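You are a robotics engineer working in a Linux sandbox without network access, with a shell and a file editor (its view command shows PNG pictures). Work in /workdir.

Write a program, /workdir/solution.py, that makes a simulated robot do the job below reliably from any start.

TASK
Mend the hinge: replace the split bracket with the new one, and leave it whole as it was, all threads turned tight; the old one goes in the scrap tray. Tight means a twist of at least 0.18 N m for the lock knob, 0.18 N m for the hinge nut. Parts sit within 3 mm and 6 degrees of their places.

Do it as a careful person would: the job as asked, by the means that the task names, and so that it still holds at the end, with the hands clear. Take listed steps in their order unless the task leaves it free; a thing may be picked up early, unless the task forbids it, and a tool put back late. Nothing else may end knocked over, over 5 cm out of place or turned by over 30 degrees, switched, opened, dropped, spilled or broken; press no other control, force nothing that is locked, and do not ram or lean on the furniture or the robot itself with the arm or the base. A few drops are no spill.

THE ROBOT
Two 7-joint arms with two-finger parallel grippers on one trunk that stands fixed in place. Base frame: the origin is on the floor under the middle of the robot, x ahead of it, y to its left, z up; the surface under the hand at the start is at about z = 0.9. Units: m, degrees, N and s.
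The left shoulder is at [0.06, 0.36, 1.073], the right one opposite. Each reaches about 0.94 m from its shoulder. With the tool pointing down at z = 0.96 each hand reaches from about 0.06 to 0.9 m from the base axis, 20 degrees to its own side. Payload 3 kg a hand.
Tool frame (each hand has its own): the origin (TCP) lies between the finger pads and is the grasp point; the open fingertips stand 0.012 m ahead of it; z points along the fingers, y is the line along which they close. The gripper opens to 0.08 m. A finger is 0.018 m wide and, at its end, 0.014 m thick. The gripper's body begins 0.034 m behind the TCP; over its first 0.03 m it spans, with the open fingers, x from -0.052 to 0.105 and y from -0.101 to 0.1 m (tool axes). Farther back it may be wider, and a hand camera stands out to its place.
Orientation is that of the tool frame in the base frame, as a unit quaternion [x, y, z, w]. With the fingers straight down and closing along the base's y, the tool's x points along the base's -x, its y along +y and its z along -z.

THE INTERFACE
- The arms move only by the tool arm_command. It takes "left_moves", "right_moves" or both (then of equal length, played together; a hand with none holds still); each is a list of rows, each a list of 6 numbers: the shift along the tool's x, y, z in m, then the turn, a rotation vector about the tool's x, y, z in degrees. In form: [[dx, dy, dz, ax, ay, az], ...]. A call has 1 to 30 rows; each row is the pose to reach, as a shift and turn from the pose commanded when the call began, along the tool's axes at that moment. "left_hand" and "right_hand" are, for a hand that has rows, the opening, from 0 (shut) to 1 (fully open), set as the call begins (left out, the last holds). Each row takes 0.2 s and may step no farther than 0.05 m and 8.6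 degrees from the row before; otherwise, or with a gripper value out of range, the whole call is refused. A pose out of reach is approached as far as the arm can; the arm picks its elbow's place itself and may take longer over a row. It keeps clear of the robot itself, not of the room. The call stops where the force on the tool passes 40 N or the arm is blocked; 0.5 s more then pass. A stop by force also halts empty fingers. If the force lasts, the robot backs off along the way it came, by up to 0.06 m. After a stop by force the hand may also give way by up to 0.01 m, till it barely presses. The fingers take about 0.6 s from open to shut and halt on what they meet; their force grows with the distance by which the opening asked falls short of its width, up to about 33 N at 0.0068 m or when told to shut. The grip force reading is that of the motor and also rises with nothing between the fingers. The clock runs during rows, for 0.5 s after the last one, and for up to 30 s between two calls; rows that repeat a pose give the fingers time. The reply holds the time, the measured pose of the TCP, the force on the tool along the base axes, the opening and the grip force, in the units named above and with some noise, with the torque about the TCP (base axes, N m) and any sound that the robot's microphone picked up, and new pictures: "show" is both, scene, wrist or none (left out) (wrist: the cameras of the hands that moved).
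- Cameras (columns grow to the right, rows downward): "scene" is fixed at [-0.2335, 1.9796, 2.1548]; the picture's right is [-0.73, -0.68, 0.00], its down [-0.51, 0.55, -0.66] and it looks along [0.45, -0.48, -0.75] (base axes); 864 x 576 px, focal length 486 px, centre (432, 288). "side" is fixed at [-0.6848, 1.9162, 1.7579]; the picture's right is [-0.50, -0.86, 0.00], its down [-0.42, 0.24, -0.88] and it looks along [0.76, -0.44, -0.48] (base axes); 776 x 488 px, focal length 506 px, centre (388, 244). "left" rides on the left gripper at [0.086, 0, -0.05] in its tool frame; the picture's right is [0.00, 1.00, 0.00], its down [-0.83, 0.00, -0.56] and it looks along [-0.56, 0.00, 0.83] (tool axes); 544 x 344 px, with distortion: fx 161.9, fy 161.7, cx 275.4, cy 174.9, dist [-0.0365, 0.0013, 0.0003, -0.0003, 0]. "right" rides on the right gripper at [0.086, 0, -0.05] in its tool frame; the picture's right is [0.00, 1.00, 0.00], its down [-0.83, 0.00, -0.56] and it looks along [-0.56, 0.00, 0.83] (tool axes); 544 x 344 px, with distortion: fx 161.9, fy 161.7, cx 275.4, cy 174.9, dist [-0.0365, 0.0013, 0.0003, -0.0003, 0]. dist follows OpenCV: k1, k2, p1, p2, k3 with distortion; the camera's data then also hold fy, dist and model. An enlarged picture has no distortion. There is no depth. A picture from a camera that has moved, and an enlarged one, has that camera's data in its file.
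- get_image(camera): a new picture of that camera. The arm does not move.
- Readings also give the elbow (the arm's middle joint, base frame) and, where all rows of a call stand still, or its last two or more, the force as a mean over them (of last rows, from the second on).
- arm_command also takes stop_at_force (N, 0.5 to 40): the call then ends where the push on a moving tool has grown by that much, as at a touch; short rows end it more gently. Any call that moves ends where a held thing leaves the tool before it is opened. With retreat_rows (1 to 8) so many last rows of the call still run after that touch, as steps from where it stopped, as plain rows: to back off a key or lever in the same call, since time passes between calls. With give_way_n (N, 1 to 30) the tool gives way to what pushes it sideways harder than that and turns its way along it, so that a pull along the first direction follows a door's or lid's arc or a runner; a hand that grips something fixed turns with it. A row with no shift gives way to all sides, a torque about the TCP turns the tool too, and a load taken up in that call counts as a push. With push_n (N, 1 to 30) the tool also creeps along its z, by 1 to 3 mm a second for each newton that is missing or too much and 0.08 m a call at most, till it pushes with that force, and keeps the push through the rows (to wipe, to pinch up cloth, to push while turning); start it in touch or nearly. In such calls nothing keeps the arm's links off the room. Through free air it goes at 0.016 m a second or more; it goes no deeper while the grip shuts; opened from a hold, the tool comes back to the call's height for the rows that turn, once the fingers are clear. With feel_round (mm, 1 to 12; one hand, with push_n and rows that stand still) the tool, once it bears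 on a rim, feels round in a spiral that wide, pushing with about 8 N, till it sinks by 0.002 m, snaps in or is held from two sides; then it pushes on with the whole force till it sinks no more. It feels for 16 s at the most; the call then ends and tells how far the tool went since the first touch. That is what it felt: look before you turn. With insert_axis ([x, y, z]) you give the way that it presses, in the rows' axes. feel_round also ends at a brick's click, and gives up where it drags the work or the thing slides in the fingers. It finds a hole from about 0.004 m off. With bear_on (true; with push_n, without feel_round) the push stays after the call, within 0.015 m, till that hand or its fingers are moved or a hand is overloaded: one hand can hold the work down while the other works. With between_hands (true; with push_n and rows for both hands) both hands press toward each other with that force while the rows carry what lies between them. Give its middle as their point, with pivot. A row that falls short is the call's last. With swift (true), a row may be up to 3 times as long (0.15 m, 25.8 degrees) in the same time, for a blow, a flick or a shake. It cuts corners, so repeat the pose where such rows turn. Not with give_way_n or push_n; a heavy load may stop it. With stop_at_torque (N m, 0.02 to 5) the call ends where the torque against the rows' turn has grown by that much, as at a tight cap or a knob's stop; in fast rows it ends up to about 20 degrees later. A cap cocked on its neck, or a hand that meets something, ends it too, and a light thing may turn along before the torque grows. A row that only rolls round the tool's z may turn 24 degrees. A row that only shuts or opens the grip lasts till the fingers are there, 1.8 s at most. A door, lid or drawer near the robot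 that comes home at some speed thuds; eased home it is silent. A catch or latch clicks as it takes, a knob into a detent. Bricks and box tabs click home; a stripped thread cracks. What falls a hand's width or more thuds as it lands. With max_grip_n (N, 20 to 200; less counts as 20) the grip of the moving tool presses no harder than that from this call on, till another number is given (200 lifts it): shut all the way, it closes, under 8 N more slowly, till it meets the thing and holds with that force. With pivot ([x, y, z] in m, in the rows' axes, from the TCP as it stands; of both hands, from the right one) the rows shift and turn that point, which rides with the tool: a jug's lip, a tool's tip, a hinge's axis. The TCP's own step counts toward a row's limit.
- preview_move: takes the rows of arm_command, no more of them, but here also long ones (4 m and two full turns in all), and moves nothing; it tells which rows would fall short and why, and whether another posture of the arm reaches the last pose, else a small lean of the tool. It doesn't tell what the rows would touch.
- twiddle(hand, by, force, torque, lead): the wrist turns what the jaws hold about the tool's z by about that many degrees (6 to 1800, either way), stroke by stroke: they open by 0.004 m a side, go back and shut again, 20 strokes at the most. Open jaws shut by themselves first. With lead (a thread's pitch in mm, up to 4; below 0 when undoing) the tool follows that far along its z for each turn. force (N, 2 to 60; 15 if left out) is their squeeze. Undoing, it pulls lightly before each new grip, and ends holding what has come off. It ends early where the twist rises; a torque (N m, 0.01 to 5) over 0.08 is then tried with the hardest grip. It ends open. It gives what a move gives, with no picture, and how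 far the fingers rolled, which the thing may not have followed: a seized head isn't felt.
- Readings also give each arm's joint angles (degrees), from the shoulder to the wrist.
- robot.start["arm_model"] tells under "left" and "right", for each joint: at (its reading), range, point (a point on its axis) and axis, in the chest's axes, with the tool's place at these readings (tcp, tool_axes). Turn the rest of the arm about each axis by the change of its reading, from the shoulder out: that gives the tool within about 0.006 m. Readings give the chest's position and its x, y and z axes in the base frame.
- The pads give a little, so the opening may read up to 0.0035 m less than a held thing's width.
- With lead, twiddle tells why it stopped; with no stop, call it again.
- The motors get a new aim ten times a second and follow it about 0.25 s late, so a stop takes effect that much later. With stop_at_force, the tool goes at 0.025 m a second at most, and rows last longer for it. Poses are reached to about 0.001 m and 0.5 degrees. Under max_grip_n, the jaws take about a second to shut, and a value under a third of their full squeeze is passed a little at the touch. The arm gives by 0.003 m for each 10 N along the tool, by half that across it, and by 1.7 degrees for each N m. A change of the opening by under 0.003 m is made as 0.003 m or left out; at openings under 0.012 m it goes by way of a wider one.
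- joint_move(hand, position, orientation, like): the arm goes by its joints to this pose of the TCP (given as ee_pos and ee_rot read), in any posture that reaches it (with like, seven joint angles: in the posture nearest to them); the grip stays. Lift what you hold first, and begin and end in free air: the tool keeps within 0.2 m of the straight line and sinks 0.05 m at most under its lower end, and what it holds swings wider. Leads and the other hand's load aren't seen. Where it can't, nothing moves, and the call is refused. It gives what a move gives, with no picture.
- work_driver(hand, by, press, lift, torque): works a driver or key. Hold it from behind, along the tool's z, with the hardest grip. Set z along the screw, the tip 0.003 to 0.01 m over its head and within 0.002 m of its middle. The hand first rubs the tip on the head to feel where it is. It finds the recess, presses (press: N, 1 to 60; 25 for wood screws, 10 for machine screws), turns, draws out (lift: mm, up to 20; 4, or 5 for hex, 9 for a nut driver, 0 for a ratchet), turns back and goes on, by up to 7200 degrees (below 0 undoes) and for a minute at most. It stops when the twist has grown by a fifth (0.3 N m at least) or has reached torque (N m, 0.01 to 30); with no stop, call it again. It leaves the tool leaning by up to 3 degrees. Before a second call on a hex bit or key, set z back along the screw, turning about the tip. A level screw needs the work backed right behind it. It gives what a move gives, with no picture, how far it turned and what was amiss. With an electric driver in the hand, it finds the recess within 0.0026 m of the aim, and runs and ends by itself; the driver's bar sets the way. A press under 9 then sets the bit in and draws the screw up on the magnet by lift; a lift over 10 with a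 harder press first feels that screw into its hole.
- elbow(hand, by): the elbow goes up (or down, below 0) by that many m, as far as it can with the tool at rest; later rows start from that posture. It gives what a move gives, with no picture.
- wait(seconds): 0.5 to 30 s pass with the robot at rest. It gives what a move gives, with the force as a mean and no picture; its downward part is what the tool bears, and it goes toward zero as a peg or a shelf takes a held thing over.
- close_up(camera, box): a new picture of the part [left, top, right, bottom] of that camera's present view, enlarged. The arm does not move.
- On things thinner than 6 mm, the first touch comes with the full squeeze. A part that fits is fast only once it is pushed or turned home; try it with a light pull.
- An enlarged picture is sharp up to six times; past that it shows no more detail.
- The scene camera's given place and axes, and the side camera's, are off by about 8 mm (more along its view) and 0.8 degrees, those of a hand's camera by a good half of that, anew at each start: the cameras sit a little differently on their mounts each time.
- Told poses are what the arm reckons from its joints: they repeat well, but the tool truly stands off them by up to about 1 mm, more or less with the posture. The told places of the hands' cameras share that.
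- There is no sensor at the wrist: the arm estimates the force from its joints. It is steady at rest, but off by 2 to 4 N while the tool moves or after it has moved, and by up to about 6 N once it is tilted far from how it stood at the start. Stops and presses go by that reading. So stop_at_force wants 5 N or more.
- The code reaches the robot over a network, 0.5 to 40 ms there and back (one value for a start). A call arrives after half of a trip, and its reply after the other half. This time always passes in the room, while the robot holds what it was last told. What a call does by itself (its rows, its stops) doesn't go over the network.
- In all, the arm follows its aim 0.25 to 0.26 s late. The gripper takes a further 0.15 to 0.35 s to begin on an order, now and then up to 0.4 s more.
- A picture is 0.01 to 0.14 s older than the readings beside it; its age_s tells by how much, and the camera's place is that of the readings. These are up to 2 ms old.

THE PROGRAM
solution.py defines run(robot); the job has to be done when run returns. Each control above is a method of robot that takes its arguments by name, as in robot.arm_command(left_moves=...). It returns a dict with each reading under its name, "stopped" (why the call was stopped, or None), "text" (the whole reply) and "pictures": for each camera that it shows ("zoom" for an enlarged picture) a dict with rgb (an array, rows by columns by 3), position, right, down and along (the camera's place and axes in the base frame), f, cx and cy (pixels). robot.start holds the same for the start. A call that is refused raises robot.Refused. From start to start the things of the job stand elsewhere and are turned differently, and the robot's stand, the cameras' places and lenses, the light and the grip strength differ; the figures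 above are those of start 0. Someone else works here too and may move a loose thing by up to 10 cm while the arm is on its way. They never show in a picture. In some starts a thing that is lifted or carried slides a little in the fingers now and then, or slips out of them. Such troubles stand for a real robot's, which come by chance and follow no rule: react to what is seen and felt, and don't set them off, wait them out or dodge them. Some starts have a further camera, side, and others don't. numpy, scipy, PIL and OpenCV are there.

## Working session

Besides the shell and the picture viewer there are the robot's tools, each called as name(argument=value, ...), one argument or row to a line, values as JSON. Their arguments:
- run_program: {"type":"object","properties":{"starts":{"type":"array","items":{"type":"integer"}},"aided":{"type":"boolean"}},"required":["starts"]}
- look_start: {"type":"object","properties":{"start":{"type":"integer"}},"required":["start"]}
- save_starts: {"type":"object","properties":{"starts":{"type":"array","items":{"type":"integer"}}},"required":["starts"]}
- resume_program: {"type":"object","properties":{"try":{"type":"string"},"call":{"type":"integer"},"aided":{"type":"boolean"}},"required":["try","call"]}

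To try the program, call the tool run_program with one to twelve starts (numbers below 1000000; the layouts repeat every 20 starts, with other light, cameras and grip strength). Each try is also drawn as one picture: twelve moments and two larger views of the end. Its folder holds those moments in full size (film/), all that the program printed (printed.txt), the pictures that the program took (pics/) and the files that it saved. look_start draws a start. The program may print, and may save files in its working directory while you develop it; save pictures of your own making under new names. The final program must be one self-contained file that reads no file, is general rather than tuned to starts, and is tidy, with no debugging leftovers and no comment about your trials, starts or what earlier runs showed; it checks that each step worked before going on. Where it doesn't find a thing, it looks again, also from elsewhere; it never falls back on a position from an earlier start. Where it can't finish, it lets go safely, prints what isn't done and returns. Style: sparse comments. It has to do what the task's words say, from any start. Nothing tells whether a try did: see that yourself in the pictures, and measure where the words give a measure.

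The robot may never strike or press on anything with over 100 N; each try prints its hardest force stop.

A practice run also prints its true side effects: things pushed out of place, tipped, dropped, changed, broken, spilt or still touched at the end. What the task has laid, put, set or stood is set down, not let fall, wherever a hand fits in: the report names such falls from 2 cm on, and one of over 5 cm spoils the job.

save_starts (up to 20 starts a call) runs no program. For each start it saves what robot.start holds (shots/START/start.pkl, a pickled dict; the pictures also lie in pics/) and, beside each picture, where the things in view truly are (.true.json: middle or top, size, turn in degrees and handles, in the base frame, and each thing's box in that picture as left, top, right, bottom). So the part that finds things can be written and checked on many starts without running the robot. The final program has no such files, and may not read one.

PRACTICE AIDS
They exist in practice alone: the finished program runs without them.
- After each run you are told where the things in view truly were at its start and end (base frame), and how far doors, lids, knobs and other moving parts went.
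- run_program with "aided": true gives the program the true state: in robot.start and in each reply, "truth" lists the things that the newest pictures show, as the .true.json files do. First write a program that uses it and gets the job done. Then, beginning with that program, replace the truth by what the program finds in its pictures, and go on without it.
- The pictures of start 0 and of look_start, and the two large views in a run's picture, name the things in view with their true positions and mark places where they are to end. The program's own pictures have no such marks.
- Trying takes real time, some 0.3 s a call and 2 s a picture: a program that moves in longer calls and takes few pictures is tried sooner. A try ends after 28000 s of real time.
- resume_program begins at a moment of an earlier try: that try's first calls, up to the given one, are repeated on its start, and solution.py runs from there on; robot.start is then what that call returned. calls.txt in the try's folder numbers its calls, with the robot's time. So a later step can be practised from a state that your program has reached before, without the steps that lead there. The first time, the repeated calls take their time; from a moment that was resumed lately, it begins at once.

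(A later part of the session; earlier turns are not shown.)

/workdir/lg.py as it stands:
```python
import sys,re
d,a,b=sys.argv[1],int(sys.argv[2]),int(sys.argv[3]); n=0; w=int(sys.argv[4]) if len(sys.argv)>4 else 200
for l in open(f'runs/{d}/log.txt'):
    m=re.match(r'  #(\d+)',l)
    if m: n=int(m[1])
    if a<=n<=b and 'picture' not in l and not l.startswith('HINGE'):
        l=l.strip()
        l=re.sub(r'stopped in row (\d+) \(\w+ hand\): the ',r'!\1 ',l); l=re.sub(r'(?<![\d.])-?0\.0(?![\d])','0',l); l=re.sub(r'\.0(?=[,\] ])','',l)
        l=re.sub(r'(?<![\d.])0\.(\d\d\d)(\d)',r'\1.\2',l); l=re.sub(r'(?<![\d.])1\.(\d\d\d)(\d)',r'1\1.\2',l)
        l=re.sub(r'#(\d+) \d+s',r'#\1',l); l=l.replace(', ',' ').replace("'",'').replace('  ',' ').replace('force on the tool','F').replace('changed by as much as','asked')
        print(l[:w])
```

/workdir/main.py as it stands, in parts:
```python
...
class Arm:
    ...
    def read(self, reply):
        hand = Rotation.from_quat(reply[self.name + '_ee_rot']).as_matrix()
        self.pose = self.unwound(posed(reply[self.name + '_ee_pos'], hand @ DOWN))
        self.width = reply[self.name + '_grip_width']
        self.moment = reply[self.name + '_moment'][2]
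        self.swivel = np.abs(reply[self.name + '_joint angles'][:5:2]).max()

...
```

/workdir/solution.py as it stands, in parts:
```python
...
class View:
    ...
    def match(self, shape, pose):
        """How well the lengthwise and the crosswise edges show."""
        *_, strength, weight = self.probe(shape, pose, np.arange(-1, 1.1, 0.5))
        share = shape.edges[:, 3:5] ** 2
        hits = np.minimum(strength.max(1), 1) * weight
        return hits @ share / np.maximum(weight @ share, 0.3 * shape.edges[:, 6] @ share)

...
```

```bash
cd /workdir && cp final_v3.py solution.py && grep PROBE runs/026_start351/log.txt | cut -c1-330 | head -4; cat > align.py <<'EOF'
import sys,re,difflib
def calls(r):
    L=[l.split() for l in open(f'runs/{r}/calls.txt') if l[0].isdigit()]
    t=[0]+[float(l[1]) for l in L]
    return [(int(l[0]),l[3],t[i+1]-t[i]) for i,l in enumerate(L)]
a,b=calls(sys.argv[1]),calls(sys.argv[2])
log={}; last=0
for l in open(f'runs/{sys.argv[2]}/log.txt'):
    m=re.match(r'  #(\d+)',l)
    if m: last=int(m[1]); log[last]=l.strip()
    elif l.startswith('RESULT'): log[last]+=' <<'+l.strip()
key=lambda c:'p' if c[1]!='arm_command' else 'a'
def groups(c):
    out=[[]]
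    for x in c:
        if x[1]=='arm_command' or x[1]=='joint_move': out[-1].append(x)
        else: out.append([])
    return out
A,B=groups(a),groups(b)
print(len(A),len(B))
for i,(g,h) in enumerate(zip(A,B)):
    f=lambda g:' '.join('%.1f'%x[2] for x in g)
    if len(g)!=len(h) or any(abs(x[2]-y[2])>0.55 for x,y in list(zip(g,h))[1:]):
        print(i,'#',g[0][0] if g else '',f(g)[-150:]); print('     #',h[0][0] if h else '',f(h)[-150:], log.get(h[-1][0],'')[:110] if h else '')
EOF
python3 align.py 025_start351 026_start351 | cut -c1-260 | head -70
```

```text
PROBE inner hinge nut  TRUE [0.505, 0.068, 0.986] yaw 119.0 tilt 0
PROBE the twist at the wrist rose to the torque asked for | time_s: 998.5 left_ee_pos: [0.5049, 0.0673, 0.9953] left_ee_rot: [0.802, 0.597, -0.001, 0.0] left_force: [-0.2, -0.8, 1.9] left_mean force: [-0.2, -0.77, 1.83] left_moment: [0.21, -0.14, 0.05] left_grip_width: 0.0398 left_grip_force: 0.2 left_joint angles: [18.2, 2.7, 1
PROBE inner hinge nut  TRUE [0.505, 0.068, 0.986] yaw 119.0 tilt 0
PROBE outer hinge nut  TRUE [0.505, 0.126, 0.986] yaw 156.0 tilt 0
114 119
8 # 21 2.9 3.5 1.5 3.2
     # 21 3.3 2.8 1.6 3.1 #24 31s l 13r [-136.0, -467.4, 76.0, 0.0, 0.0, 13.0]  -> [0.5976 0.0947 1.1237 | 0.1 0.1 0.2] w79.9 F [-0.0, -
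19 # 48 5.1 1.7 2.7
     # 48 5.9 1.8 1.9 #50 71s r 7r [-39.3, 192.4, 78.2, 0.0, 0.0, 39.2] {'swift': 1} -> [0.4419 -0.3411 1.1218 | -52.2 0.1 -0.1] w79
28 # 102 1.6 0.9 1.0
     # 102 1.6 0.9 #103 175s l 2r [0.3, -0.1, 0.8, 0.1, -0.1, -0.1]  -> [0.5046 0.0680 1.0187 | 150.0 0.1 0.1] w37.0 F [0.0, -0.0
35 # 169 2.0 1.1 3.6 1.5
     # 168 1.1 1.7 1.2 3.5 1.6 #172 330s l 5r [-0.0, 0.0, 59.0, 0.0, 0.0, 0.0]  -> [0.3975 0.2983 0.9589 | 34.9 0.0 -0.1] w40.8 F [-1.0, -2.0
42 # 199 1.4 1.7 3.2 3.1
     # 199 1.4 1.8 #200 367s l 6r [39.1, 147.3, 0.0, 0.0, 0.0, 0.1]  -> [0.5052 0.0971 1.0598 | -90.0 0.2 0.0] w50.6 F [-1.0, -1.
43 # 204 1.8 1.0 0.9
     # 202 1.8 1.0 #203 369s l 2r [-0.1, -0.3, -0.4, 0.0, -0.2, -0.2]  -> [0.5049 0.0977 0.9946 | -89.7 0.2 0.0] w36.5 F [0.0, -1
50 # 233 2.7 1.0 1.5 2.3 6.7 1.4 3.3 6.6 1.4 1.5
     # 230 1.2 2.3 1.6 #232 411s l 5r [0.0, 0.0, 59.0, 0.0, 0.0, 0.0]  -> [0.3570 -0.1203 0.9498 | -89.4 0.2 0.0] w21.6 F [0.0, -1.0,
52 # 249 1.4 1.2
     # 239 1.7 1.7 4.0 3.5 #242 431s l 15r [-26.7, -529.4, 140.0, 0.0, 0.0, 102.9] {'swift': 1} -> [0.5040 0.0097 1.0599 | -89.8 -0.0 -0.
54 # 256 0.8 3.8 1.1 2.1
     # 248 0.8 2.7 1.7 2.5 #251 442s l 4r [0.0, 0.0, -46.3, 0.0, 0.0, 0.0] {'force': 15} -> [0.5046 0.0104 1.0072 | -89.7 0.4 0.2] w43.0 
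55 # 261 1.5
     # 253 3.1 1.5 #254 447s l 5r [-1.4, 0.0, 59.0, 0.0, 0.0, 0.0]  -> [0.4180 -0.0746 0.9476 | 0.1 1.1 0.3] w43.0 F [-0.0, -0.0,
57 # 268 1.5 1.9
     # 261 1.2 1.7 3.8 1.9 #264 463s r 7r [-39.2, 191.9, 78.2, 0.0, 0.0, 39.3] {'swift': 1} -> [0.4412 -0.3414 1.1222 | -52.2 -0.3 0.2] w
58 # 271 1.8 0.9 0.9
     # 266 2.2 #266 466s r 8r [0.0, 0.0, 0.0, -0.0, -0.0, -100.0] {'swift': 1} -> [0.4411 -0.3419 1.1213 | 47.8 0.0 -0.1] w79
59 # 275 0.8 2.7 1.6 2.6
     # 268 2.2 #268 468s r 8r [0.0, 0.0, 0.0, -0.0, -0.0, -100.0] {'swift': 1} -> [0.4414 -0.3419 1.1217 | 147.7 0.1 -0.0] w7
60 # 280 3.2 1.6
     # 270 4.9 #270 473s r 12r [-171.5, -390.8, 61.7, 0.0, 0.0, 57.6] {'swift': 1} -> [0.5053 0.0804 1.0586 | 90.2 0.3 0.3] w
61 # 283 0.9 4.8 1.1 1.2
     # 272 2.1 0.9 0.9 #274 477s r 2r [-0.0, -0.8, -0.2, -0.0, -0.2, -0.0]  -> [0.5054 0.0800 0.9737 | 89.8 0.2 -0.0] w47.0 F [2.0, -
62 # 288 1.2 1.7 3.8 1.9
     # 276 0.9 2.5 1.7 3.7 #279 486s r 5r [0.0, 0.0, -74.2, 0.0, 0.0, 0.0] {'force': 15} -> [0.5050 0.0796 1.0277 | 90.2 -0.2 -0.2] w34.8
63 # 293 2.2
     # 281 5.5 1.5 #282 493s r 5r [-0.0, -0.0, 55.0, 0.0, 0.0, 0.0]  -> [0.4411 -0.3484 0.9722 | 89.9 0.1 0.1] w34.8 F [3.0, -1.0
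64 # 295 2.2
     # 284 1.6 0.9 0.9 4.7 1.1 1.2 #289 503s r 3r [0.0, 0.0, -24.3, 0.0, 0.0, 0.0]  -> [0.4410 -0.3489 0.9620 | 89.8 -0.2 -0.2] w46.8 F [2.0, -1.
65 # 297 4.4
     # 291 1.5 2.5 #292 507s r 10r [-6.5, -0.2, -61.7, 0.0, -0.0, 142.4] {'swift': 1} -> [0.4415 -0.3421 1.1220 | -52.5 -0.0 -0.0
66 # 299 2.1 0.9 0.9
     # 294 2.2 #294 509s r 8r [0.0, 0.0, 0.0, -0.0, -0.0, -100.0] {'swift': 1} -> [0.4416 -0.3418 1.1217 | 47.6 -0.0 -0.0] w4
67 # 303 0.8 2.6 1.6 3.7
     # 296 2.2 #296 512s r 8r [0.0, 0.0, 0.0, -0.0, -0.0, -100.0] {'swift': 1} -> [0.4416 -0.3425 1.1217 | 147.7 -0.0 -0.1] w
68 # 308 1.1 5.0 1.5
     # 298 3.4 2.7 2.7 #300 520s l 11r [-97.7, -79.3, 140.0, 0.0, 0.0, 148.1] {'swift': 1} -> [0.4735 0.4638 1.0634 | -135.1 0.5 -0.4
69 # 312 1.5 0.9 1.0 4.6 1.1 1.1
     # 302 2.3 0.9 1.0 #304 525s l 2r [-0.8, -0.2, -0.7, 0.1, 0.4, 0.2]  -> [0.4718 0.4640 0.9535 | -135.0 0.3 0.2] w47.0 F [-0.0, -0
70 # 319 1.2 2.6
     # 306 0.9 2.5 1.7 2.1 #309 532s l 3r [0.0, 0.0, -35.0, 0.0, 0.0, 0.0] {'force': 15} -> [0.4718 0.4638 0.9688 | -135.5 0.2 0.3] w34.8
71 # 322 2.2
     # 311 1.8 4.5 1.1 #313 539s l 3r [-0.0, 0.0, 3.0, 0.0, 0.0, 0.0]  -> [0.5038 0.0798 1.0261 | -90.2 0.2 0.3] w34.8 F [-0.0, -0.0,
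72 # 324 2.2
     # 315 1.6 0.9 1.0 3.5 0.7 1.2 1.1 #321 550s l 3r [-0.0, -0.0, -23.4, 0.0, 0.0, 0.0]  -> [0.5052 0.0798 0.9775 | -89.7 -0.1 -0.1] w46.8 F [-0.0, 
73 # 326 3.0 2.8 2.7
     # 323 1.2 1.8 3.1 3.8 #326 560s l 16r [76.3, -592.5, 140.0, 0.0, 0.0, 12.9]  -> [0.4190 -0.0749 1.0602 | -0.0 0.1 -0.1] w46.8 F [-0.
75 # 334 0.9 2.5 1.6 2.2
     # 332 0.8 4.0 1.7 2.1 #335 572s l 3r [0.0, 0.0, -35.0, 0.0, 0.0, 0.0] {'force': 15} -> [0.4183 -0.0740 0.9480 | 0.0 -0.0 0.3] w43.0 
76 # 339 1.6 4.5 1.1
     # 337 1.3 3.0 1.1 #339 578s l 3r [0.0, 0.0, 3.0, 0.0, 0.0, 0.0]  -> [0.5045 0.0113 1.0049 | -89.8 0.2 0.1] w43.0 F [-2.0, -1.0, 
77 # 343 1.5 3.6 0.7 1.1 1.2
     # 341 1.3 0.9 0.9 2.7 1.2 1.1 #346 586s l 3r [-0.0, -0.0, -24.6, 0.0, 0.0, 0.0]  -> [0.5057 0.0110 0.9859 | -89.4 -0.2 -0.1] w55.0 F [0.0, -
80 # 356 0.8 3.9 1.8 2.2
     # 355 0.9 3.5 1.1 2.2 #358 601s l 3r [0.0, 0.0, -35.0, 0.0, 0.0, 0.0] {'force': 15} -> [0.3891 0.1821 0.9529 | -179.5 -0.0 -0.0] w25
82 # 365 1.2 1.0 0.9 2.7 1.2 1.1
     # 364 1.4 0.9 1.0 2.4 0.7 1.4 1.1 #370 615s l 3r [0.0, -0.0, -34.5, 0.0, 0.0, 0.0]  -> [0.5056 0.0985 1.0010 | -89.2 -0.1 -0.1] w37.0 F [0.0, -0
86 # 384 1.3 3.0 1.1
     # 384 1.8 2.3 1.2 #386 636s l 3r [0.0, -0.0, 3.0, 0.0, 0.0, 0.0]  -> [0.5048 -0.0564 1.0058 | -89.6 0.3 0.0] w21.6 F [-1.0, -1.0
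87 # 388 1.3 0.9 0.9 2.5 0.7 0.9 1.2
     # 388 1.6 0.9 1.0 1.9 0.8 1.0 1.9 1.2 #395 646s l 3r [0.4, -0.3, 3.8, -0.0, 0.0, 0.0]  -> [0.5063 -0.0567 1.0053 | -89.5 -0.0 0.5] w21.6 F [-1.0, -1
88 # 396 1.0 2.2
```

```bash
cd /workdir && sed -n 193,212p src/a_vision.py; grep -n "push" src/a_vision.py | head; python3 - <<'EOF'
import re,glob
rows=[]
for f in glob.glob('runs/0[12][0-9]_start*/log.txt'):
    step=''
    L=open(f).read().split('\n')
    for i,l in enumerate(L):
        if 'limit' in l and l.startswith('  #'):
            nxt=next((x for x in L[i:] if x.startswith('RESULT')),'')
            print(f[5:17],l.strip()[:200],'|',nxt[:40])
EOF
```

```text
NUT = Shape([*walls(circle(12.8), 6, 16, 0), *holes(16, 0, (0, 3.3)), *collar(7, 3.3)], 0, {0: 0.0247}, 0.018,
            push=7, lead=0.001, tint=lambda r, g, b: (g > 1.35 * b) & (g > 0.55 * r) & (r > g))
KNOB = Shape([*walls(star(19.8, 2.3), 9.6, 23, 2), *collar(10, 4.2)], 72, {0: 0.0408}, 0.023, push=7, lead=0.00125,
             tint=lambda r, g, b: (g > 1.75 * b) & (g > 0.68 * r))
CHEEK = Shape([*walls(hull(circle(23), circle(15, 116)), 0, 8, 0.4), *holes(8, 0.4, (0, 4.2), (58, 3.2), (116, 3.2))],
              360, {0.048: 0.039, 0.075: 0.0355, 0.03: 0.0415}, 0.013,
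              tint=lambda r, g, b: (r > 1.45 * g) & (g < 1.35 * b + 5))
SPACER = Shape([*walls(slab(-43, 43, 13, 5), 0, 22, 1), *holes(22, 1, (-29, 3.5), (29, 3.5))],
               180, {0: 0.0248, 0.018: 0.0248, -0.018: 0.0248}, 0.018, tint=lambda r, g, b: b > 1.35 * r)
HANDLE = Shape([*walls(HEAD_LINE, 3, 17, 0.6), *holes(17, 0.6, (0, 4.5)), edge(slab(-170, -40, 11, 3), 20, 3),
                edge([[-40, 11], [-170, 11], [-170, -11], [-40, -11]], 0, 3, side=-1)],
               360, dict.fromkeys((-0.068, -0.09, -0.053, -0.115, -0.14), 0.0218), 0.014, push=8)
RING = Shape([*walls(circle(21.8), 0, 8, 0.5), *holes(8, 0.5, (0, 4.5))], 0, {0: 0.0427}, 0.013, push=8)
SPLIT_BRACKET = Shape([*walls(BRACKET_LINE, 0, 28, 0.7), *holes(28, 0.7, (0, 4.5), (58, 3.5), (116, 3.5))],
                      360, BRACKET_GRIPS, 0.0335)
BRACKET = Shape([*walls(BRACKET_LINE, 0, 28, 0.7), *holes(28, 0.7, (0, 4.5), (58, 3.7), (116, 3.7)),
                 *[edge([[x, -14], [x, 14]], 28, weight=2) for x in (136.8, 160)]], 360, BRACKET_GRIPS, 0.0335)
TRAY = Shape([edge(slab(-123.5, 123.5, 48.5, 8), 30)], 180)

150:    push: float = 15.0
195:            push=7, lead=0.001, tint=lambda r, g, b: (g > 1.35 * b) & (g > 0.55 * r) & (r > g))
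196:KNOB = Shape([*walls(star(19.8, 2.3), 9.6, 23, 2), *collar(10, 4.2)], 72, {0: 0.0408}, 0.023, push=7, lead=0.00125,
205:               360, dict.fromkeys((-0.068, -0.09, -0.053, -0.115, -0.14), 0.0218), 0.014, push=8)
206:RING = Shape([*walls(circle(21.8), 0, 8, 0.5), *holes(8, 0.5, (0, 4.5))], 0, {0: 0.0427}, 0.013, push=8)
```

```bash
cd /workdir && python3 lg.py 026_start351 222 240 170; sed -n '228,246p' runs/025_start351/calls.txt | tr '\n' ';'
```

```text
#222 l 2r [0.1 -0.4 -0.8 0.1 -0.2 -0.1] -> [505.7 -058.4 998.1 | -90.2 -0.2 -0.1] w34.1 F [-2 -2 2] M-0.19 J93,-55,23
#223 l 2r [-0.1 -0.5 0.2 -0.1 0.2 -0.1] -> [504.4 -059.0 998.2 | -89.7 0 0.2] w34.1 F [-2 -1 2] M-0.08 J93,-55,23
SIGHT handle arm 0.89 [505.3 009.1 952.9 | 90.1 0 0] was [505.3 009.5 952.9 | 89.9 0 0] mid [ 505.4 -064.7 962.9] TRUE [0.505 -0.063 0.963] yaw -90 tilt 0
#225 l 1r [-0.4 0.1 0 0 0 -0.1] -> [504.4 -058.9 998.2 | -89.7 0 0] w34.1 F [-2 -1 2] M-0.06 J93,-55,23
#226 l 16r [0 0 31 0 0 0] {force: 8} -> [504.9 -059.3 967.5 | -89.7 0 0] w34.1 F [-1 0 2] M0.02 J92,-53,26
#227 l 1r [0 0 0 0 0 0] {hand: 0} -> [504.8 -059.4 967.5 | -89.7 0 0.2] w21.6 F [-2 0 2] M0.03 J92,-53,26
#228 l 4r [0 0 -40.4 0 0 0] {force: 15} -> [504.8 -058.9 1007.5 | -89.7 0 0] w21.6 F [-1 0 0] M-0.34 J93,-55,22
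HOLD handle arm True 0.85 [-069.5 000.3 -015.0 | 179.8 0 0] was [-068.0 -000.0 -014.0 | -180 0 0] mid [ 504.9 -063.2 1002.5] TRUE [0.504 -0.063 1.003] yaw -90 tilt 0
#230 l 1r [0 0 -1.5 0 0 0] -> [504.6 -059.2 1009.1 | -89.7 0 0] w21.6 F [-1 0 0] M-0.37 J93,-55,22
#231 l 9r [-60.6 -148.2 0 0 0 -0.2] -> [356.8 -120.3 1008.7 | -89.7 0 0.2] w21.6 F [0 0 0] M-0.15 J115,-58,13
#232 l 5r [0 0 59 0 0 0] -> [357.0 -120.3 949.8 | -89.4 0.2 0] w21.6 F [0 -1 0] M-0.13 J111,-54,21
HOLD handle arm True 0.84 [-069.5 000.5 -014.9 | 179.7 0 0] was [-069.5 000.3 -015.0 | 179.8 0 0] mid [ 357.1 -124.6 944.9] TRUE [0.357 -0.125 0.945] yaw -89 tilt 0
#234 l 1r [0 0 0.1 0 0 -0.1] -> [357.0 -120.3 949.9 | -89.4 0.2 0] w21.6 F [0 -1 0] M-0.12 J111,-54,21
#235 l 20r [0 0 39 0 0 0] {force: 7} -> [357.2 -121.4 914.1 | -89.4 0 0] w21.6 F [0 -1 1] M-0.01 J108,-51,26 !20 F changed
PRESS gap -000.7 load [356.9 -051.9 899.2 | 90.3 0 0] goal [357.1 -050.1 899.9 | 90.1 0 0]
#236 l 1r [0 0 0 0 0 0] {hand: 0.42} -> [356.8 -120.6 914.2 | -89.4 0 0] w33.6 F [-1 -2 0] M0.11 J108,-51,26
#237 l 3r [0 0 -35.1 0 0 0] -> [356.9 -120.0 949.1 | -89.4 0 0] w33.6 F [0 -2 -1] M-0.10 J110,-54,21
SIGHT handle arm 0.93 [356.1 -051.1 899.9 | 90.6 0 0] was [357.1 -050.1 899.9 | 90.1 0 0] mid [ 356.8 -124.9 909.9] TRUE [0.357 -0.125 0.91] yaw -89 tilt 0
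RESULT take off the handle arm ok0 []
STEP take off the friction ring / move cpu 27
#239 l 3r [0 0 -110.8 0 0 0] -> [357.3 -120.6 1059.7 | -89.4 -0.2 0] w33.6 F [-1 0 2] M-0.13 J119,-62,7
#240 l 6r [0 0 -140 0 0 0] -> [356.7 -120.8 1199.9 | -89.4 0 0] w33.6 F [-2 -1 1] M-0.28 J117,-59,0
228 400.6 s arm_command;229 404.3 s arm_command;230 405.4 s arm_command;231 407.8 s arm_command;232 407.9 s close_up;233 410.6 s arm_command;234 411.6 s arm_command;235 413.1 s arm_command;236 415.4 s arm_command;237 422.1 s arm_command;238 423.5 s arm_command;239 426.8 s joint_move;240 433.4 s arm_command;241 434.8 s arm_command;242 436.3 s arm_command;243 436.4 s close_up;244 437.5 s arm_command;245 442.1 s arm_command;246 443.3 s arm_command;
```

```bash
cd /workdir && cat runs/0*/log.txt | grep -o -E "stopped in row [0-9]+ \(\w+ hand\): .*" | sed -E 's/stopped in row [0-9]+ \(\w+ hand\): //; s/ heard.*//' | cut -c1-45 | sort | uniq -c | sort -rn | head; grep -l -E "tool passed|tool reached" runs/0*/log.txt | head; cat > peek.py <<'EOF'
def run(robot):
    print(robot.start['stopped'], '|', robot.start['text'][:700].replace('\n', ' '))
EOF
cp peek.py solution.py
```

```text
    597 the force on the tool changed 
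    572 the force on the tool changed
    160 the torque grew by the amount
    130 the torque grew by the amount 
    127 the force on the tool changed by as much as w
     33 the force on the tool change
     26 the held thing left the tool; 
     22 the force on the tool passed 
     17 the held thing left the tool;
     12 the torque grew by the amoun
runs/007_start1/log.txt
runs/007_start3/log.txt
runs/009_start0/log.txt
runs/009_start3/log.txt
runs/009_start6/log.txt
runs/010_start10/log.txt
runs/010_start16/log.txt
runs/012_start11/log.txt
runs/012_start14/log.txt
runs/014_start0/log.txt
```

resume_program(
  try="025_start351",
  call=240,
)

```text
start 351: the program ran to its end; ended at 433 s after 0 calls; force stops 1, the hardest at 40 N; side effects: hinge arm is still touched; picture: runs/027_start351/film.png
truly, at the start (base frame, m): bracket middle [0.478, 0.469, 0.914], turned -135.0 degrees; friction ring middle [0.505, 0.01, 0.952], turned -90.0 degrees; spacer block middle [0.505, 0.097, 0.959], turned -90.0 degrees; handle arm middle [0.505, -0.063, 0.963], turned -90.0 degrees; hinge cheek middle [0.505, 0.064, 0.974], turned -90.0 degrees; lock knob middle [0.505, 0.009, 0.99], turned -90.0 degrees; hinge nut middle [0.505, 0.068, 0.986], turned -90.0 degrees; hinge nut middle [0.505, 0.126, 0.986], turned -90.0 degrees; split bracket middle [0.505, 0.087, 0.934], turned -90.0 degrees; hinge scrap top [0.44, -0.34, 0.904], turned -90.0 degrees; black filler strip middle [0.7, -0.102, 0.907], turned 3.0 degrees; black filler strip middle [0.7, -0.08, 0.907], turned 0.0 degrees; black filler strip middle [0.7, -0.124, 0.907], turned 6.0 degrees; black filler strip middle [0.7, -0.146, 0.907], turned 9.0 degrees; pale plywood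 board middle [0.7, -0.113, 0.903], turned -90.0 degrees; sanding block middle [0.67, -0.25, 0.915], turned -10.0 degrees
truly, at the end (base frame, m): bracket middle [0.478, 0.469, 0.914], turned -135.0 degrees; friction ring middle [0.505, 0.01, 0.952], turned -90.0 degrees; spacer block middle [0.39, 0.182, 0.911], turned 0.0 degrees; handle arm middle [0.357, -0.048, 1.026], turned -78.0 degrees; hinge cheek middle [0.357, 0.064, 0.904], turned -89.0 degrees; lock knob middle [0.399, 0.301, 0.911], turned 108.0 degrees; hinge nut middle [0.38, 0.235, 0.908], turned -24.0 degrees; hinge nut middle [0.419, 0.235, 0.908], turned -40.0 degrees; split bracket middle [0.505, 0.087, 0.934], turned -90.0 degrees; hinge scrap top [0.44, -0.34, 0.904], turned -90.0 degrees; hinge stand middle [0.505, 0.065, 0.943], turned -90.0 degrees; scrap tray middle [0.44, -0.34, 0.915], turned -90.0 degrees; black filler strip middle [0.7, -0.08, 0.907], turned 0.0 degrees; black filler strip middle [0.7, -0.102, 0.907], turned 3.0 degrees; pale plywood board middle [0.7, -0.113, 0.903], turned -90.0 degrees; black filler strip middle [0.7, -0.124, 0.907], turned 6.0 degrees
truly, parts that move: vice jaw slides from 0 (shut) to 80 (open) mm: 0 at the start, 0 to 0 on the way, 0 at the end; vice screw bar turns from 0 (shut) to 200 (open) degrees: 0 at the start, 0 to 0 on the way, 0 at the end
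None | time_s: 433.4 left_ee_pos: [0.3561, -0.044, 1.0308] left_ee_rot: [0.631, 0.776, 0.001, 0.002] left_force: [-0.6, 1.3, 0.3] left_moment: [0.04, 0.02, -0.11] left_grip_width: 0.0216 left_grip_force: 40.0 left_joint angles: [11.8, -7.2, 41.3, 131.1, 5.7, 54.3, -28.7] left_elbow: [0.0698, 0.3019, 1.3939] right_ee_pos: [0.3601, -0.5203, 1.2002] right_ee_rot: [0.112, 0.994, 0.001, 0.001] right_force: [-0.8, 0.9, -0.8] right_moment: [-0.04, -0.12, -0.02] right_grip_width: 0.0799 right_grip_force: 0.1 right_joint angles: [-46.4, -41.2, 13.1, 136.2, 8.8, 84.3, -24.5] right_elbow: [-0.0279, -0.24, 1.364] left joints allow a turn about the tool's z of: [180.0, -180.0] chest position: [0.0001, -0.0001,
```

```bash
cd /workdir && cp final_v3.py solution.py && python3 - <<'EOF'
import re,glob
for f in sorted(glob.glob('runs/0*_start*/log.txt')):
    L=open(f).read().split('\n')
    for i,l in enumerate(L):
        if 'tool passed' in l and l.startswith('  #'):
            nxt=next((x for x in L[i:] if x.startswith('RESULT')),'')
            l=re.sub(r'stopped in row (\d+).*',r'!\1',l.strip()).replace(', ',' ').replace('.0 ',' ')
            print(f[5:17],l[:150],'|',nxt[7:36])
EOF
python3 align.py 022_start331 026_start331 | cut -c1-200 | head -24
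```

```text
009_start0/l #216 376s r 2r [0.8 0.2 9.1 -1.5 -0.1 -0.0]  -> [0.5501 0.0325 0.9593 | 85.8 -0.4 -1.8] w49.9 F [-3 -1 4.0] M-0.08 !2 | 
009_start0/l #221 382s r 2r [-0 -0 9.4 -1.1 -0.1 0.2]  -> [0.5502 0.0320 0.9593 | 85.9 -0.3 -1.9] w49.9 F [-4 -1 5.0] M0.04 !2 | 
009_start0/l #226 388s r 2r [0.2 0.3 9.4 -0.8 0.2 -0.1]  -> [0.5500 0.0322 0.9594 | 85.9 0 -1.5] w49.9 F [-3 -2 4.0] M-0.05 !2 | 
009_start0/l #231 394s r 2r [-0.9 2.7 12.1 -1.9 0.7 -0.7]  -> [0.5517 0.0308 0.9614 | 85.2 -0.9 -2.4] w49.7 F [-5 -3 1.0] M0.03 !2 | 
009_start0/l #236 400s r 2r [0.3 2.9 12.6 -1.7 0.5 -0.2]  -> [0.5524 0.0318 0.9627 | 85.7 -0.5 -2.3] w49.9 F [-1 -4 4.0] M-0.10 !2 | 
009_start0/l #241 406s r 2r [0.3 2.8 12.3 -1.7 0.5 -0.4]  -> [0.5516 0.0319 0.9616 | 85.6 -0.8 -2.3] w49.9 F [-2 -1 -1.0] M0.18 !2 | 
009_start0/l #246 412s r 2r [-0.3 3 12.5 -1.6 0.5 -0.3]  -> [0.5519 0.0318 0.9619 | 85.6 -0.6 -2.1] w49.9 F [-3 -1 1.0] M-0.03 !2 | 
009_start0/l #251 418s r 2r [0.2 2.6 12.4 -1.8 0.4 -0.4]  -> [0.5521 0.0317 0.9623 | 85.5 -0.8 -2.6] w49.9 F [-3 -3 3.0] M0.12 !2 | 
009_start3/l #515 728s r 8r [0 -0.1 112 0 0 0.3] {'hand': 0.66} -> [0.3824 0.0080 0.9501 | 130.2 0 0.0] w52.6 F [0 1 0.0] M0.18 !8 | 
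009_start3/l #519 732s r 8r [0.2 0 112 0 0 -0.0] {'hand': 0.66} -> [0.3799 0.0093 0.9496 | 130.2 0 -0.3] w52.6 F [-1 -0 -0.0] M0.02 !8 | 
009_start3/l #529 741s r 1r [0 0 24.9 0 0 0.0] {'force': 8} -> [0.3823 0.0097 0.9474 | 129.4 -0.2 -1.7] w52.6 F [0 -1 -0.0] M0.16 !1 | 
009_start3/l #533 746s r 8r [0.6 0.2 112 0 0 -0.2] {'hand': 0.66} -> [0.3816 0.0083 0.9498 | 130.5 0.2 -0.1] w52.6 F [0 1 0.0] M0.15 !8 | 
009_start3/l #551 764s r 8r [0.7 0.3 112 0 0 -0.0] {'hand': 0.66} -> [0.3807 0.0082 0.9508 | 94 -0.2 -0.7] w52.6 F [0 1 -0.0] M0.03 !8 | 
009_start6/l #277 428s r 2r [0 0 39 0 0 0.0] {'force': 7} -> [0.4708 -0.1443 0.9126 | -0.2 0.3 0.3] w41.9 F [-2 0 1.0] M0.09 !2 | 
010_start10/ #276 451s l 1r [0 0 35 0 0 0.0] {'force': 8} -> [0.4429 0.0294 0.9209 | 0.3 -0.2 0.3] w0 F [-1 -1 0.0] M0.01 !1 | take off the hinge cheek ok3 
010_start16/ #581 857s l 1r [12 -0 32.9 0 0 0.0] {'force': 8} -> [0.4165 0.0957 0.9364 | 0.1 -20 -0.0] w1.6 F [-2 -1 0.0] M0.08 !1 | take off the hinge cheek ok6 
012_start11/ #468 780s r 18r [-55.6 0 -55.6 0 0 0.0] {'push_n': 11} -> [0.5495 -0.0350 0.9351 | 0 44.6 0.0] w0 F [1 -1 1.0] M0.11 J25,1,18 !9 | take off the friction ring CR
012_start14/ #388 626s l 10r [32.9 -0 0 0 0 0.0] {'push_n': 11} -> [0.5499 0.0317 0.9235 | 0.5 -0.1 0.2] w6.6 F [0 1 1.0] M-0.14 J48,-14,6 !10 | take off the friction ring ok
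012_start14/ #403 650s l 7r [15 -0 0 0 0 0.0] {'push_n': 11} -> [0.5501 0.0273 0.9235 | -0.3 0 0.2] w10.1 F [-2 0 1.0] M-0.02 J51,-17,7 !7 | take off the friction ring ok
014_start0/l #629 988s l 1r [0 0 31 0 0 0.0] {'force': 7} -> [0.5412 0.0842 0.9304 | -0.1 -0.5 -0.1] w9.9 F [0 -0 2.0] M0.03 J17,12,-3 !1 | gather the parts that fell FA
014_start1/l #588 1046s l 13r [53.2 0 0 0 0 0.0] {'push_n': 11 'force': 20} -> [0.4950 0.0139 0.9488 | -0.3 -0.3 -0.1] w0 F [-1 -0 -1.0] M0.06 J23,15,-4 !11 | scrap the split bracket FAIL 
014_start3/l #878 1516s r 1r [0 0 31 0 0 0.0] {'force': 7} -> [0.3116 0.1124 0.9347 | -179.7 -0.1 -0.3] w0.2 F [2 -0 1.0] M0.12 J33,28,-6 !1 | gather the parts that fell FA
015_start105 #200 360s r 2r [-0 0 39 0 0 0.0] {'force': 7} -> [0.4586 -0.0402 0.9128 | 89.7 0.1 -0.4] w39.4 F [1 1 -1.0] M-0.20 J-13,51,-16 !2 | 
015_start116 #317 509s l 4r [0 0 75 0 -0 0.0] {'force': 15.0} -> [0.4548 0.1294 0.9543 | -90 -0 -0.3] w34.8 F [0 3 1.0] M0.04 J87,-57,-11 !4 | 
015_start117 #211 374s l 2r [-0 -0 39 0 0 0.0] {'force': 7} -> [0.5187 0.2992 0.9233 | 36.5 0.1 -0.2] w40.7 F [1 0 0.0] M0.01 J122,-115,2 !2 | 
016_start124 #372 648s r 1r [6.7 -0 31.3 0 0 0.0] {'force': 8} -> [0.4181 -0.1256 0.9141 | 29.7 -11.9 0.1] w54.6 F [0 1 0.0] M-0.03 J-9,46,17 !1 | scrap the split bracket ok7 [
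016_start124 #614 1166s r 1r [0 0 29 0 0 0.0] {'force': 8} -> [0.3445 0.0960 0.9204 | 39.5 -0.1 0.1] w36.9 F [-2 2 -0.0] M0.01 J29,28,-8 !1 | gather the parts that fell ok
016_start125 #227 400s r 2r [-0 -0 39 0 0 0.0] {'force': 7} -> [0.4588 -0.0410 0.9130 | 90 -0 -0.3] w39.4 F [-1 -1 -1.0] M0.00 J-22,60,-21 !2 | take off the hinge cheek ok0 
018_start200 #175 337s l 2r [-0 -0 39 0 0 0.0] {'force': 7} -> [0.4608 0.3300 0.9233 | 34.6 -0.2 -0.1] w40.8 F [-0 -0 -1.0] M0.14 J30,-27,-9 !2 | 
018_start207 #378 610s l 2r [-0.5 0 39 0 0 0.0] {'force': 7} -> [0.4183 -0.0747 0.9137 | 0 0.7 -0.0] w42.9 F [0 -1 1.0] M0.19 J18,32,-13 !2 | 
018_start217 #198 360s l 2r [-0 -0 39 0 0 0.0] {'force': 7} -> [0.4574 0.0581 0.9120 | -90.1 0.1 -0.2] w39.5 F [-1 1 -1.0] M0.06 J144,-108,-30 !2 | 
021_start223 #472 772s l 1r [-8.3 0 30.9 0 0 0.0] {'force': 8} -> [0.2881 0.3806 0.9143 | 59.9 15 0.0] w54.7 F [0 -2 1.0] M-0.13 J-59,58,57 !1 | 
110 118
28 # 102 1.6 0.9 0.9
     # 102 1.5 0.9 #103 170s l 2r [-0.3, 0.0, 0.1, 0.3, 0.2, -0.0]  -> [0.5050 0.0677 1.0194 | 149.9 0.2 -0.1] w36.8 F [0.0, -1.0
33 # 143 1.4 0.9 0.9
     # 142 1.4 0.9 #143 256s l 2r [-0.0, 0.3, 0.9, 0.0, 0.0, -0.2]  -> [0.5049 0.0099 1.0261 | 161.7 -0.0 -0.0] w52.8 F [-0.0, 0.
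39 # 186 0.8 2.5 1.1 1.7
     # 184 1.1 2.7 1.7 1.7 #187 343s l 3r [0.0, 0.0, -24.4, 0.0, 0.0, 0.0] {'force': 15} -> [0.5055 0.0577 1.0072 | -90.2 0.3 -0.0] w39.7
45 # 213 0.9 2.9 1.5
     # 211 3.2 1.5 #212 381s l 5r [-0.0, -0.0, 59.0, 0.0, 0.0, 0.0]  -> [0.3891 0.1814 0.9536 | -179.5 0.3 -0.1] w25.0 F [-0.0, -
53 # 248 1.8 0.9 0.9
     # 245 1.7 #245 429s l 6r [0.3, -0.3, 78.8, 0.0, 0.0, 0.0] {'hand': 0.68} -> [0.5045 0.0101 0.9811 | -90.2 -0.0 -0.0] w54
63 # 285 5.3 1.6
     # 280 1.2 4.9 1.5 #282 486s r 5r [0.0, 0.0, 55.0, 0.0, 0.0, 0.0]  -> [0.4426 -0.3491 0.9742 | 90.2 -0.0 -0.0] w34.6 F [-0.0, 0.0
97 # 439 1.4 0.9 0.9 1.2 4.5 2.9 0.9 1.0 4.6 2.9 1.1
     # 435 1.5 0.9 1.2 4.5 2.9 0.7 3.6 3.3 3.4 3.3 3.3 3.3 3.3 3.6 3.3 3.4 3.4 3.3 3.1 3.2 0.7 0.7 0.7 0.7 0.7 0.7 2.0 0.7 0.7 1.1 #464 751s l 3r [0.2, 0.0, -36.4, 0.0, 0.0, 0.0]  -> [0.5053 0.0104 1.
98 # 451 1.4 0.9 0.9 1.2 4.5 3.0 0.7 3.5 3.5 3.8 3.7 3.8 3.8 3.8 5.9 4.2 3.4 3.8 3.3 3.8 3.6 0.7 0.8 0.7 0.7 0.7 0.7 0.9 0.7 0.7 1.2
     # 466 0.9 2.4 1.1 #468 756s l 3r [24.9, 6.3, 0.0, 0.0, -0.0, -16.8] {'swift': 1} -> [0.3814 0.2355 1.0604 | -30.3 0.1 -0.1] w52.
99 # 483 0.9 2.5 1.1
     # 470 2.1 #470 758s l 8r [0.1, 0.0, 114.8, 0.0, 0.0, -0.0] {'hand': 0.46} -> [0.3811 0.2353 0.9455 | -30.3 0.1 -0.1] w36
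100 # 487 2.2 0.9 0.9
     # 472 0.8 3.3 1.3 2.1 #475 765s l 3r [0.0, 0.0, -35.0, 0.0, 0.0, 0.0] {'force': 15} -> [0.3806 0.2357 0.9539 | -30.3 0.1 -0.1] w25.0
101 # 491 0.8 3.3 1.1 2.1
     # 477 1.4 2.8 1.1 #479 770s l 3r [-0.0, 0.0, 18.0, 0.0, 0.0, 0.0]  -> [0.5050 0.0676 1.0095 | 47.6 -0.1 0.2] w25.0 F [0.0, -1.0,
102 # 496 1.4 2.8 1.1
```

```bash
cd /workdir && cat > align2.py <<'EOF'
import sys,re
sys.argv+=['']
exec(open('align.py').read().split("print(len(A)")[0])
for i,(g,h) in enumerate(zip(A,B)):
    if not g or g[0][0]>int(sys.argv[3]): continue
    for k,(x,y) in enumerate(zip(g[::-1],h[::-1])):
        if x is g[0] or y is h[0]: continue
        if abs(x[2]-y[2])>0.25:
            l=re.sub(r'stopped in row (\d+).*',r'!\1',log.get(y[0],'')).replace(', ',' ').replace('.0 ',' ')
            print(i,'#%d %.1f vs %.1f'%(x[0],x[2],y[2]),l[:150])
EOF
python3 align2.py 025_start351 026_start351 233; echo; python3 align2.py 022_start331 026_start331 260
```

```text
8 #22 3.5 vs 2.8 #22 27s r 11r [-46.1 484.8 0 0 0 151.6] {'swift': 1} -> [0.3722 -0.3888 1.2002 | 28.4 0 -0.1] w79.9 F [0 -0 0.0] M0.02 J-24,13,9
19 #50 2.7 vs 1.9 #50 71s r 7r [-39.3 192.4 78.2 0 0 39.2] {'swift': 1} -> [0.4419 -0.3411 1.1218 | -52.2 0.1 -0.1] w79.9 F [0 -2 -1.0] M0.02 J-43,37,24
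24 #76 3.4 vs 3.8 #76 126s l 12r [0 0 0 0 0 252.0] {'hand': 0.46} -> [0.5045 0.1259 0.9991 | 164.7 0.2 -0.1] w37 F [-0 -2 1.0] M-0.07 J19,7,0
24 #72 3.3 vs 3.8 #72 112s l 12r [0 0 0 0 0 252.0] {'hand': 0.46} -> [0.5045 0.1252 0.9983 | 164.6 0.3 0.2] w36.5 F [-0 0 1.0] M-0.11 J22,5,0
24 #70 3.4 vs 3.8 #70 105s l 12r [0 0 0 0 0 252.0] {'hand': 0.46} -> [0.5044 0.1260 0.9978 | 164.4 0.2 0.1] w37 F [0 -1 1.0] M-0.27 J25,2,0
29 #113 3.8 vs 3.3 #112 198s l 12r [0 0 0 0 0 252.0] {'hand': 0.46} -> [0.5050 0.0682 0.9971 | 149.5 0.3 0.1] w37 F [-0 -0 2.0] M-0.07 J23,10,0
29 #109 3.7 vs 3.2 #108 185s l 12r [0 0 0 0 0 252.0] {'hand': 0.46} -> [0.5047 0.0681 0.9959 | 149.7 0.1 -0.3] w37.2 F [-0 -1 1.0] M-0.16 J35,-2,0
34 #158 3.4 vs 3.8 #157 300s l 12r [0 0 0 0 0 252.0] {'hand': 0.66} -> [0.5048 0.0096 1.0056 | 162.1 0 0.1] w52.8 F [-1 -2 1.0] M-0.10 J50,-12,2
34 #156 3.1 vs 3.6 #155 293s l 12r [0 0 0 0 0 252.0] {'hand': 0.66} -> [0.5045 0.0100 1.0047 | 162.1 -0.1 0.1] w53 F [-0 -1 1.0] M-0.19 J52,-14,2
34 #152 3.8 vs 3.5 #151 279s l 12r [0 0 0 0 0 252.0] {'hand': 0.66} -> [0.5052 0.0104 1.0030 | 162.1 -0.1 0.1] w52.8 F [-0 -1 1.0] M-0.18 J50,-12,2
36 #175 4.4 vs 4.7 #175 335s l 20r [-0 0 39 0 0 0.0] {'force': 7} -> [0.3976 0.2980 0.9234 | 34.6 0 -0.1] w40.8 F [-0 -1 3.0] M-0.01 J46,-41,-27 !20
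42 #202 3.1 vs 1.8 #200 367s l 6r [39.1 147.3 0 0 0 0.1]  -> [0.5052 0.0971 1.0598 | -90 0.2 0.0] w50.6 F [-1 -1 0.0] M-0.08 J94,-62,-10
47 #222 2.4 vs 2.1 #219 394s l 8r [116.5 239.4 -0 -0 -0 -90.3] {'swift': 1} -> [0.5059 -0.0584 1.0593 | -89.6 0.1 0.2] w37 F [0 -1 2.0] M-0.10 J95,-58,18
50 #241 1.4 vs 2.3 #231 410s l 9r [-60.6 -148.2 0 0 0 -0.2]  -> [0.3568 -0.1203 1.0087 | -89.7 -0 0.2] w21.6 F [0 -0 0.0] M-0.15 J115,-58,13

12 #33 2.2 vs 1.9 #33 39s l 7r [-33.7 -36.3 -14.1 0 0 90.0] {'swift': 1} -> [0.5052 0.0661 1.0743 | -89.8 0.2 -0.2] w80 F [-1 0 -0.0] M-0.01 J18,14,0
24 #77 3.4 vs 3.8 #77 126s l 12r [0 0 -0.7 0 0 -252.0] {'hand': 0.0} -> [0.5049 0.1259 0.9999 | 56.8 0.1 0.1] w24.6 F [-1 1 0.0] M-0.01 J13,14,0
29 #124 3.5 vs 3.9 #123 228s l 12r [0 0 2.5 0 0 252.0] {'hand': 0.46} -> [0.5056 0.0681 1.0020 | 149.9 0.3 0.2] w36.8 F [-0 -1 0.0] M0.08 J15,18,0
29 #108 3.1 vs 3.4 #107 178s l 12r [0 0 -0.7 0 0 -252.0] {'hand': 0.0} -> [0.5051 0.0681 0.9969 | 42.1 -0.3 0.0] w25 F [-1 -0 -0.0] M0.07 J44,-11,0
34 #152 3.1 vs 3.4 #150 273s l 12r [0 0 0 0 0 252.0] {'hand': 0.66} -> [0.5050 0.0107 1.0027 | 161.9 0.2 -0.0] w53.1 F [-1 1 -1.0] M0.02 J50,-12,1
36 #175 4.8 vs 4.5 #173 327s l 20r [-0 -0 39 0 0 0.0] {'force': 7} -> [0.4001 0.2995 0.9233 | 34.4 -0.2 -0.3] w40.6 F [0 0 1.0] M0.08 J51,-47,-31 !20
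39 #188 1.1 vs 1.7 #186 342s l 1r [0 0 0 0 0 0.0] {'hand': 0.0} -> [0.5053 0.0574 0.9830 | -90.2 0.2 -0.0] w39.7 F [-1 1 2.0] M0.07 J103,-70,16
```

```bash
cd /workdir && cp peek.py solution.py
```

```text
(no output)
```

resume_program(
  try="025_start351",
  call=175,
)

```text
start 351: the program ran to its end; ended at 330 s after 0 calls; force stops 0; side effects: hinge knob is still touched; picture: runs/028_start351/film.png
truly, at the start (base frame, m): bracket middle [0.478, 0.469, 0.914], turned -135.0 degrees; friction ring middle [0.505, 0.01, 0.952], turned -90.0 degrees; spacer block middle [0.505, 0.097, 0.959], turned -90.0 degrees; handle arm middle [0.505, -0.063, 0.963], turned -90.0 degrees; hinge cheek middle [0.505, 0.064, 0.974], turned -90.0 degrees; lock knob middle [0.505, 0.009, 0.99], turned -90.0 degrees; hinge nut middle [0.505, 0.068, 0.986], turned -90.0 degrees; hinge nut middle [0.505, 0.126, 0.986], turned -90.0 degrees; split bracket middle [0.505, 0.087, 0.934], turned -90.0 degrees; hinge scrap top [0.44, -0.34, 0.904], turned -90.0 degrees; black filler strip middle [0.7, -0.102, 0.907], turned 3.0 degrees; black filler strip middle [0.7, -0.08, 0.907], turned 0.0 degrees; black filler strip middle [0.7, -0.124, 0.907], turned 6.0 degrees; black filler strip middle [0.7, -0.146, 0.907], turned 9.0 degrees; pale plywood board middle [0.7, -0.113, 0.903], turned -90.0 degrees; sanding block middle [0.67, -0.25, 0.915], turned -10.0 degrees
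truly, at the end (base frame, m): bracket middle [0.478, 0.469, 0.914], turned -135.0 degrees; friction ring middle [0.505, 0.01, 0.952], turned -90.0 degrees; spacer block middle [0.505, 0.097, 0.959], turned -90.0 degrees; handle arm middle [0.505, -0.063, 0.963], turned -90.0 degrees; hinge cheek middle [0.505, 0.064, 0.974], turned -90.0 degrees; lock knob middle [0.399, 0.301, 0.912], turned 108.0 degrees; hinge nut middle [0.38, 0.235, 0.908], turned -24.0 degrees; hinge nut middle [0.419, 0.235, 0.908], turned -40.0 degrees; split bracket middle [0.505, 0.087, 0.934], turned -90.0 degrees; hinge scrap top [0.44, -0.34, 0.904], turned -90.0 degrees; hinge stand middle [0.505, 0.065, 0.943], turned -90.0 degrees; cracked cart bracket middle [0.68, 0.301, 0.919], turned -82.0 degrees; burred long bolt middle [0.68, 0.49, 0.906], turned 5.0 degrees; centre punch middle [0.648, 0.55, 0.906], turned -10.0 degrees; scrap tray middle [0.44, -0.34, 0.915], turned -90.0 degrees; spring clamp middle [0.802, 0.429, 0.912], turned -90.0 degrees
truly, parts that move: vice jaw slides from 0 (shut) to 80 (open) mm: 0 at the start, 0 to 0 on the way, 0 at the end; vice screw bar turns from 0 (shut) to 200 (open) degrees: 0 at the start, 0 to 0 on the way, 0 at the end
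stopped in row 19 (left hand): the force on the tool changed by as much as was asked; the commanded pose now lies on the row's line, as far along as the tool got | time_s: 330.3 left_ee_pos: [0.399, 0.2994, 0.9237] left_ee_rot: [-0.306, 0.952, -0.003, 0.001] left_force: [-0.6, -2.0, 3.7] left_moment: [0.23, -0.12, -0.02] left_grip_width: 0.0408 left_grip_force: 39.9 left_joint angles: [51.3, -27.5, -47.6, 163.8, -31.7, 39.7, 68.0] left_elbow: [0.0468, 0.4729, 1.3789] right_ee_pos: [0.3601, -0.5203, 1.2005] right_ee_rot: [0.112, 0.994, 0.001, 0.001] right_force: [2.2, -0.4, -0.5] right_moment: [0.03, 0.25, -0.06] right_grip_width: 0.0799 right_grip_force: 0.1 right_joint angles: [-46.6, -41.2, 13.2, 136.1, 8.9, 84.3, -24.6] right_elbow: [-0.0279, -0.24, 1.364] left joints allow a turn about the tool's z of: [300.0, -70.0] chest position: [0.0, -0.0, 1.0
```

```bash
cd /workdir && cp final_v3.py solution.py
```

```text
(no output)
```

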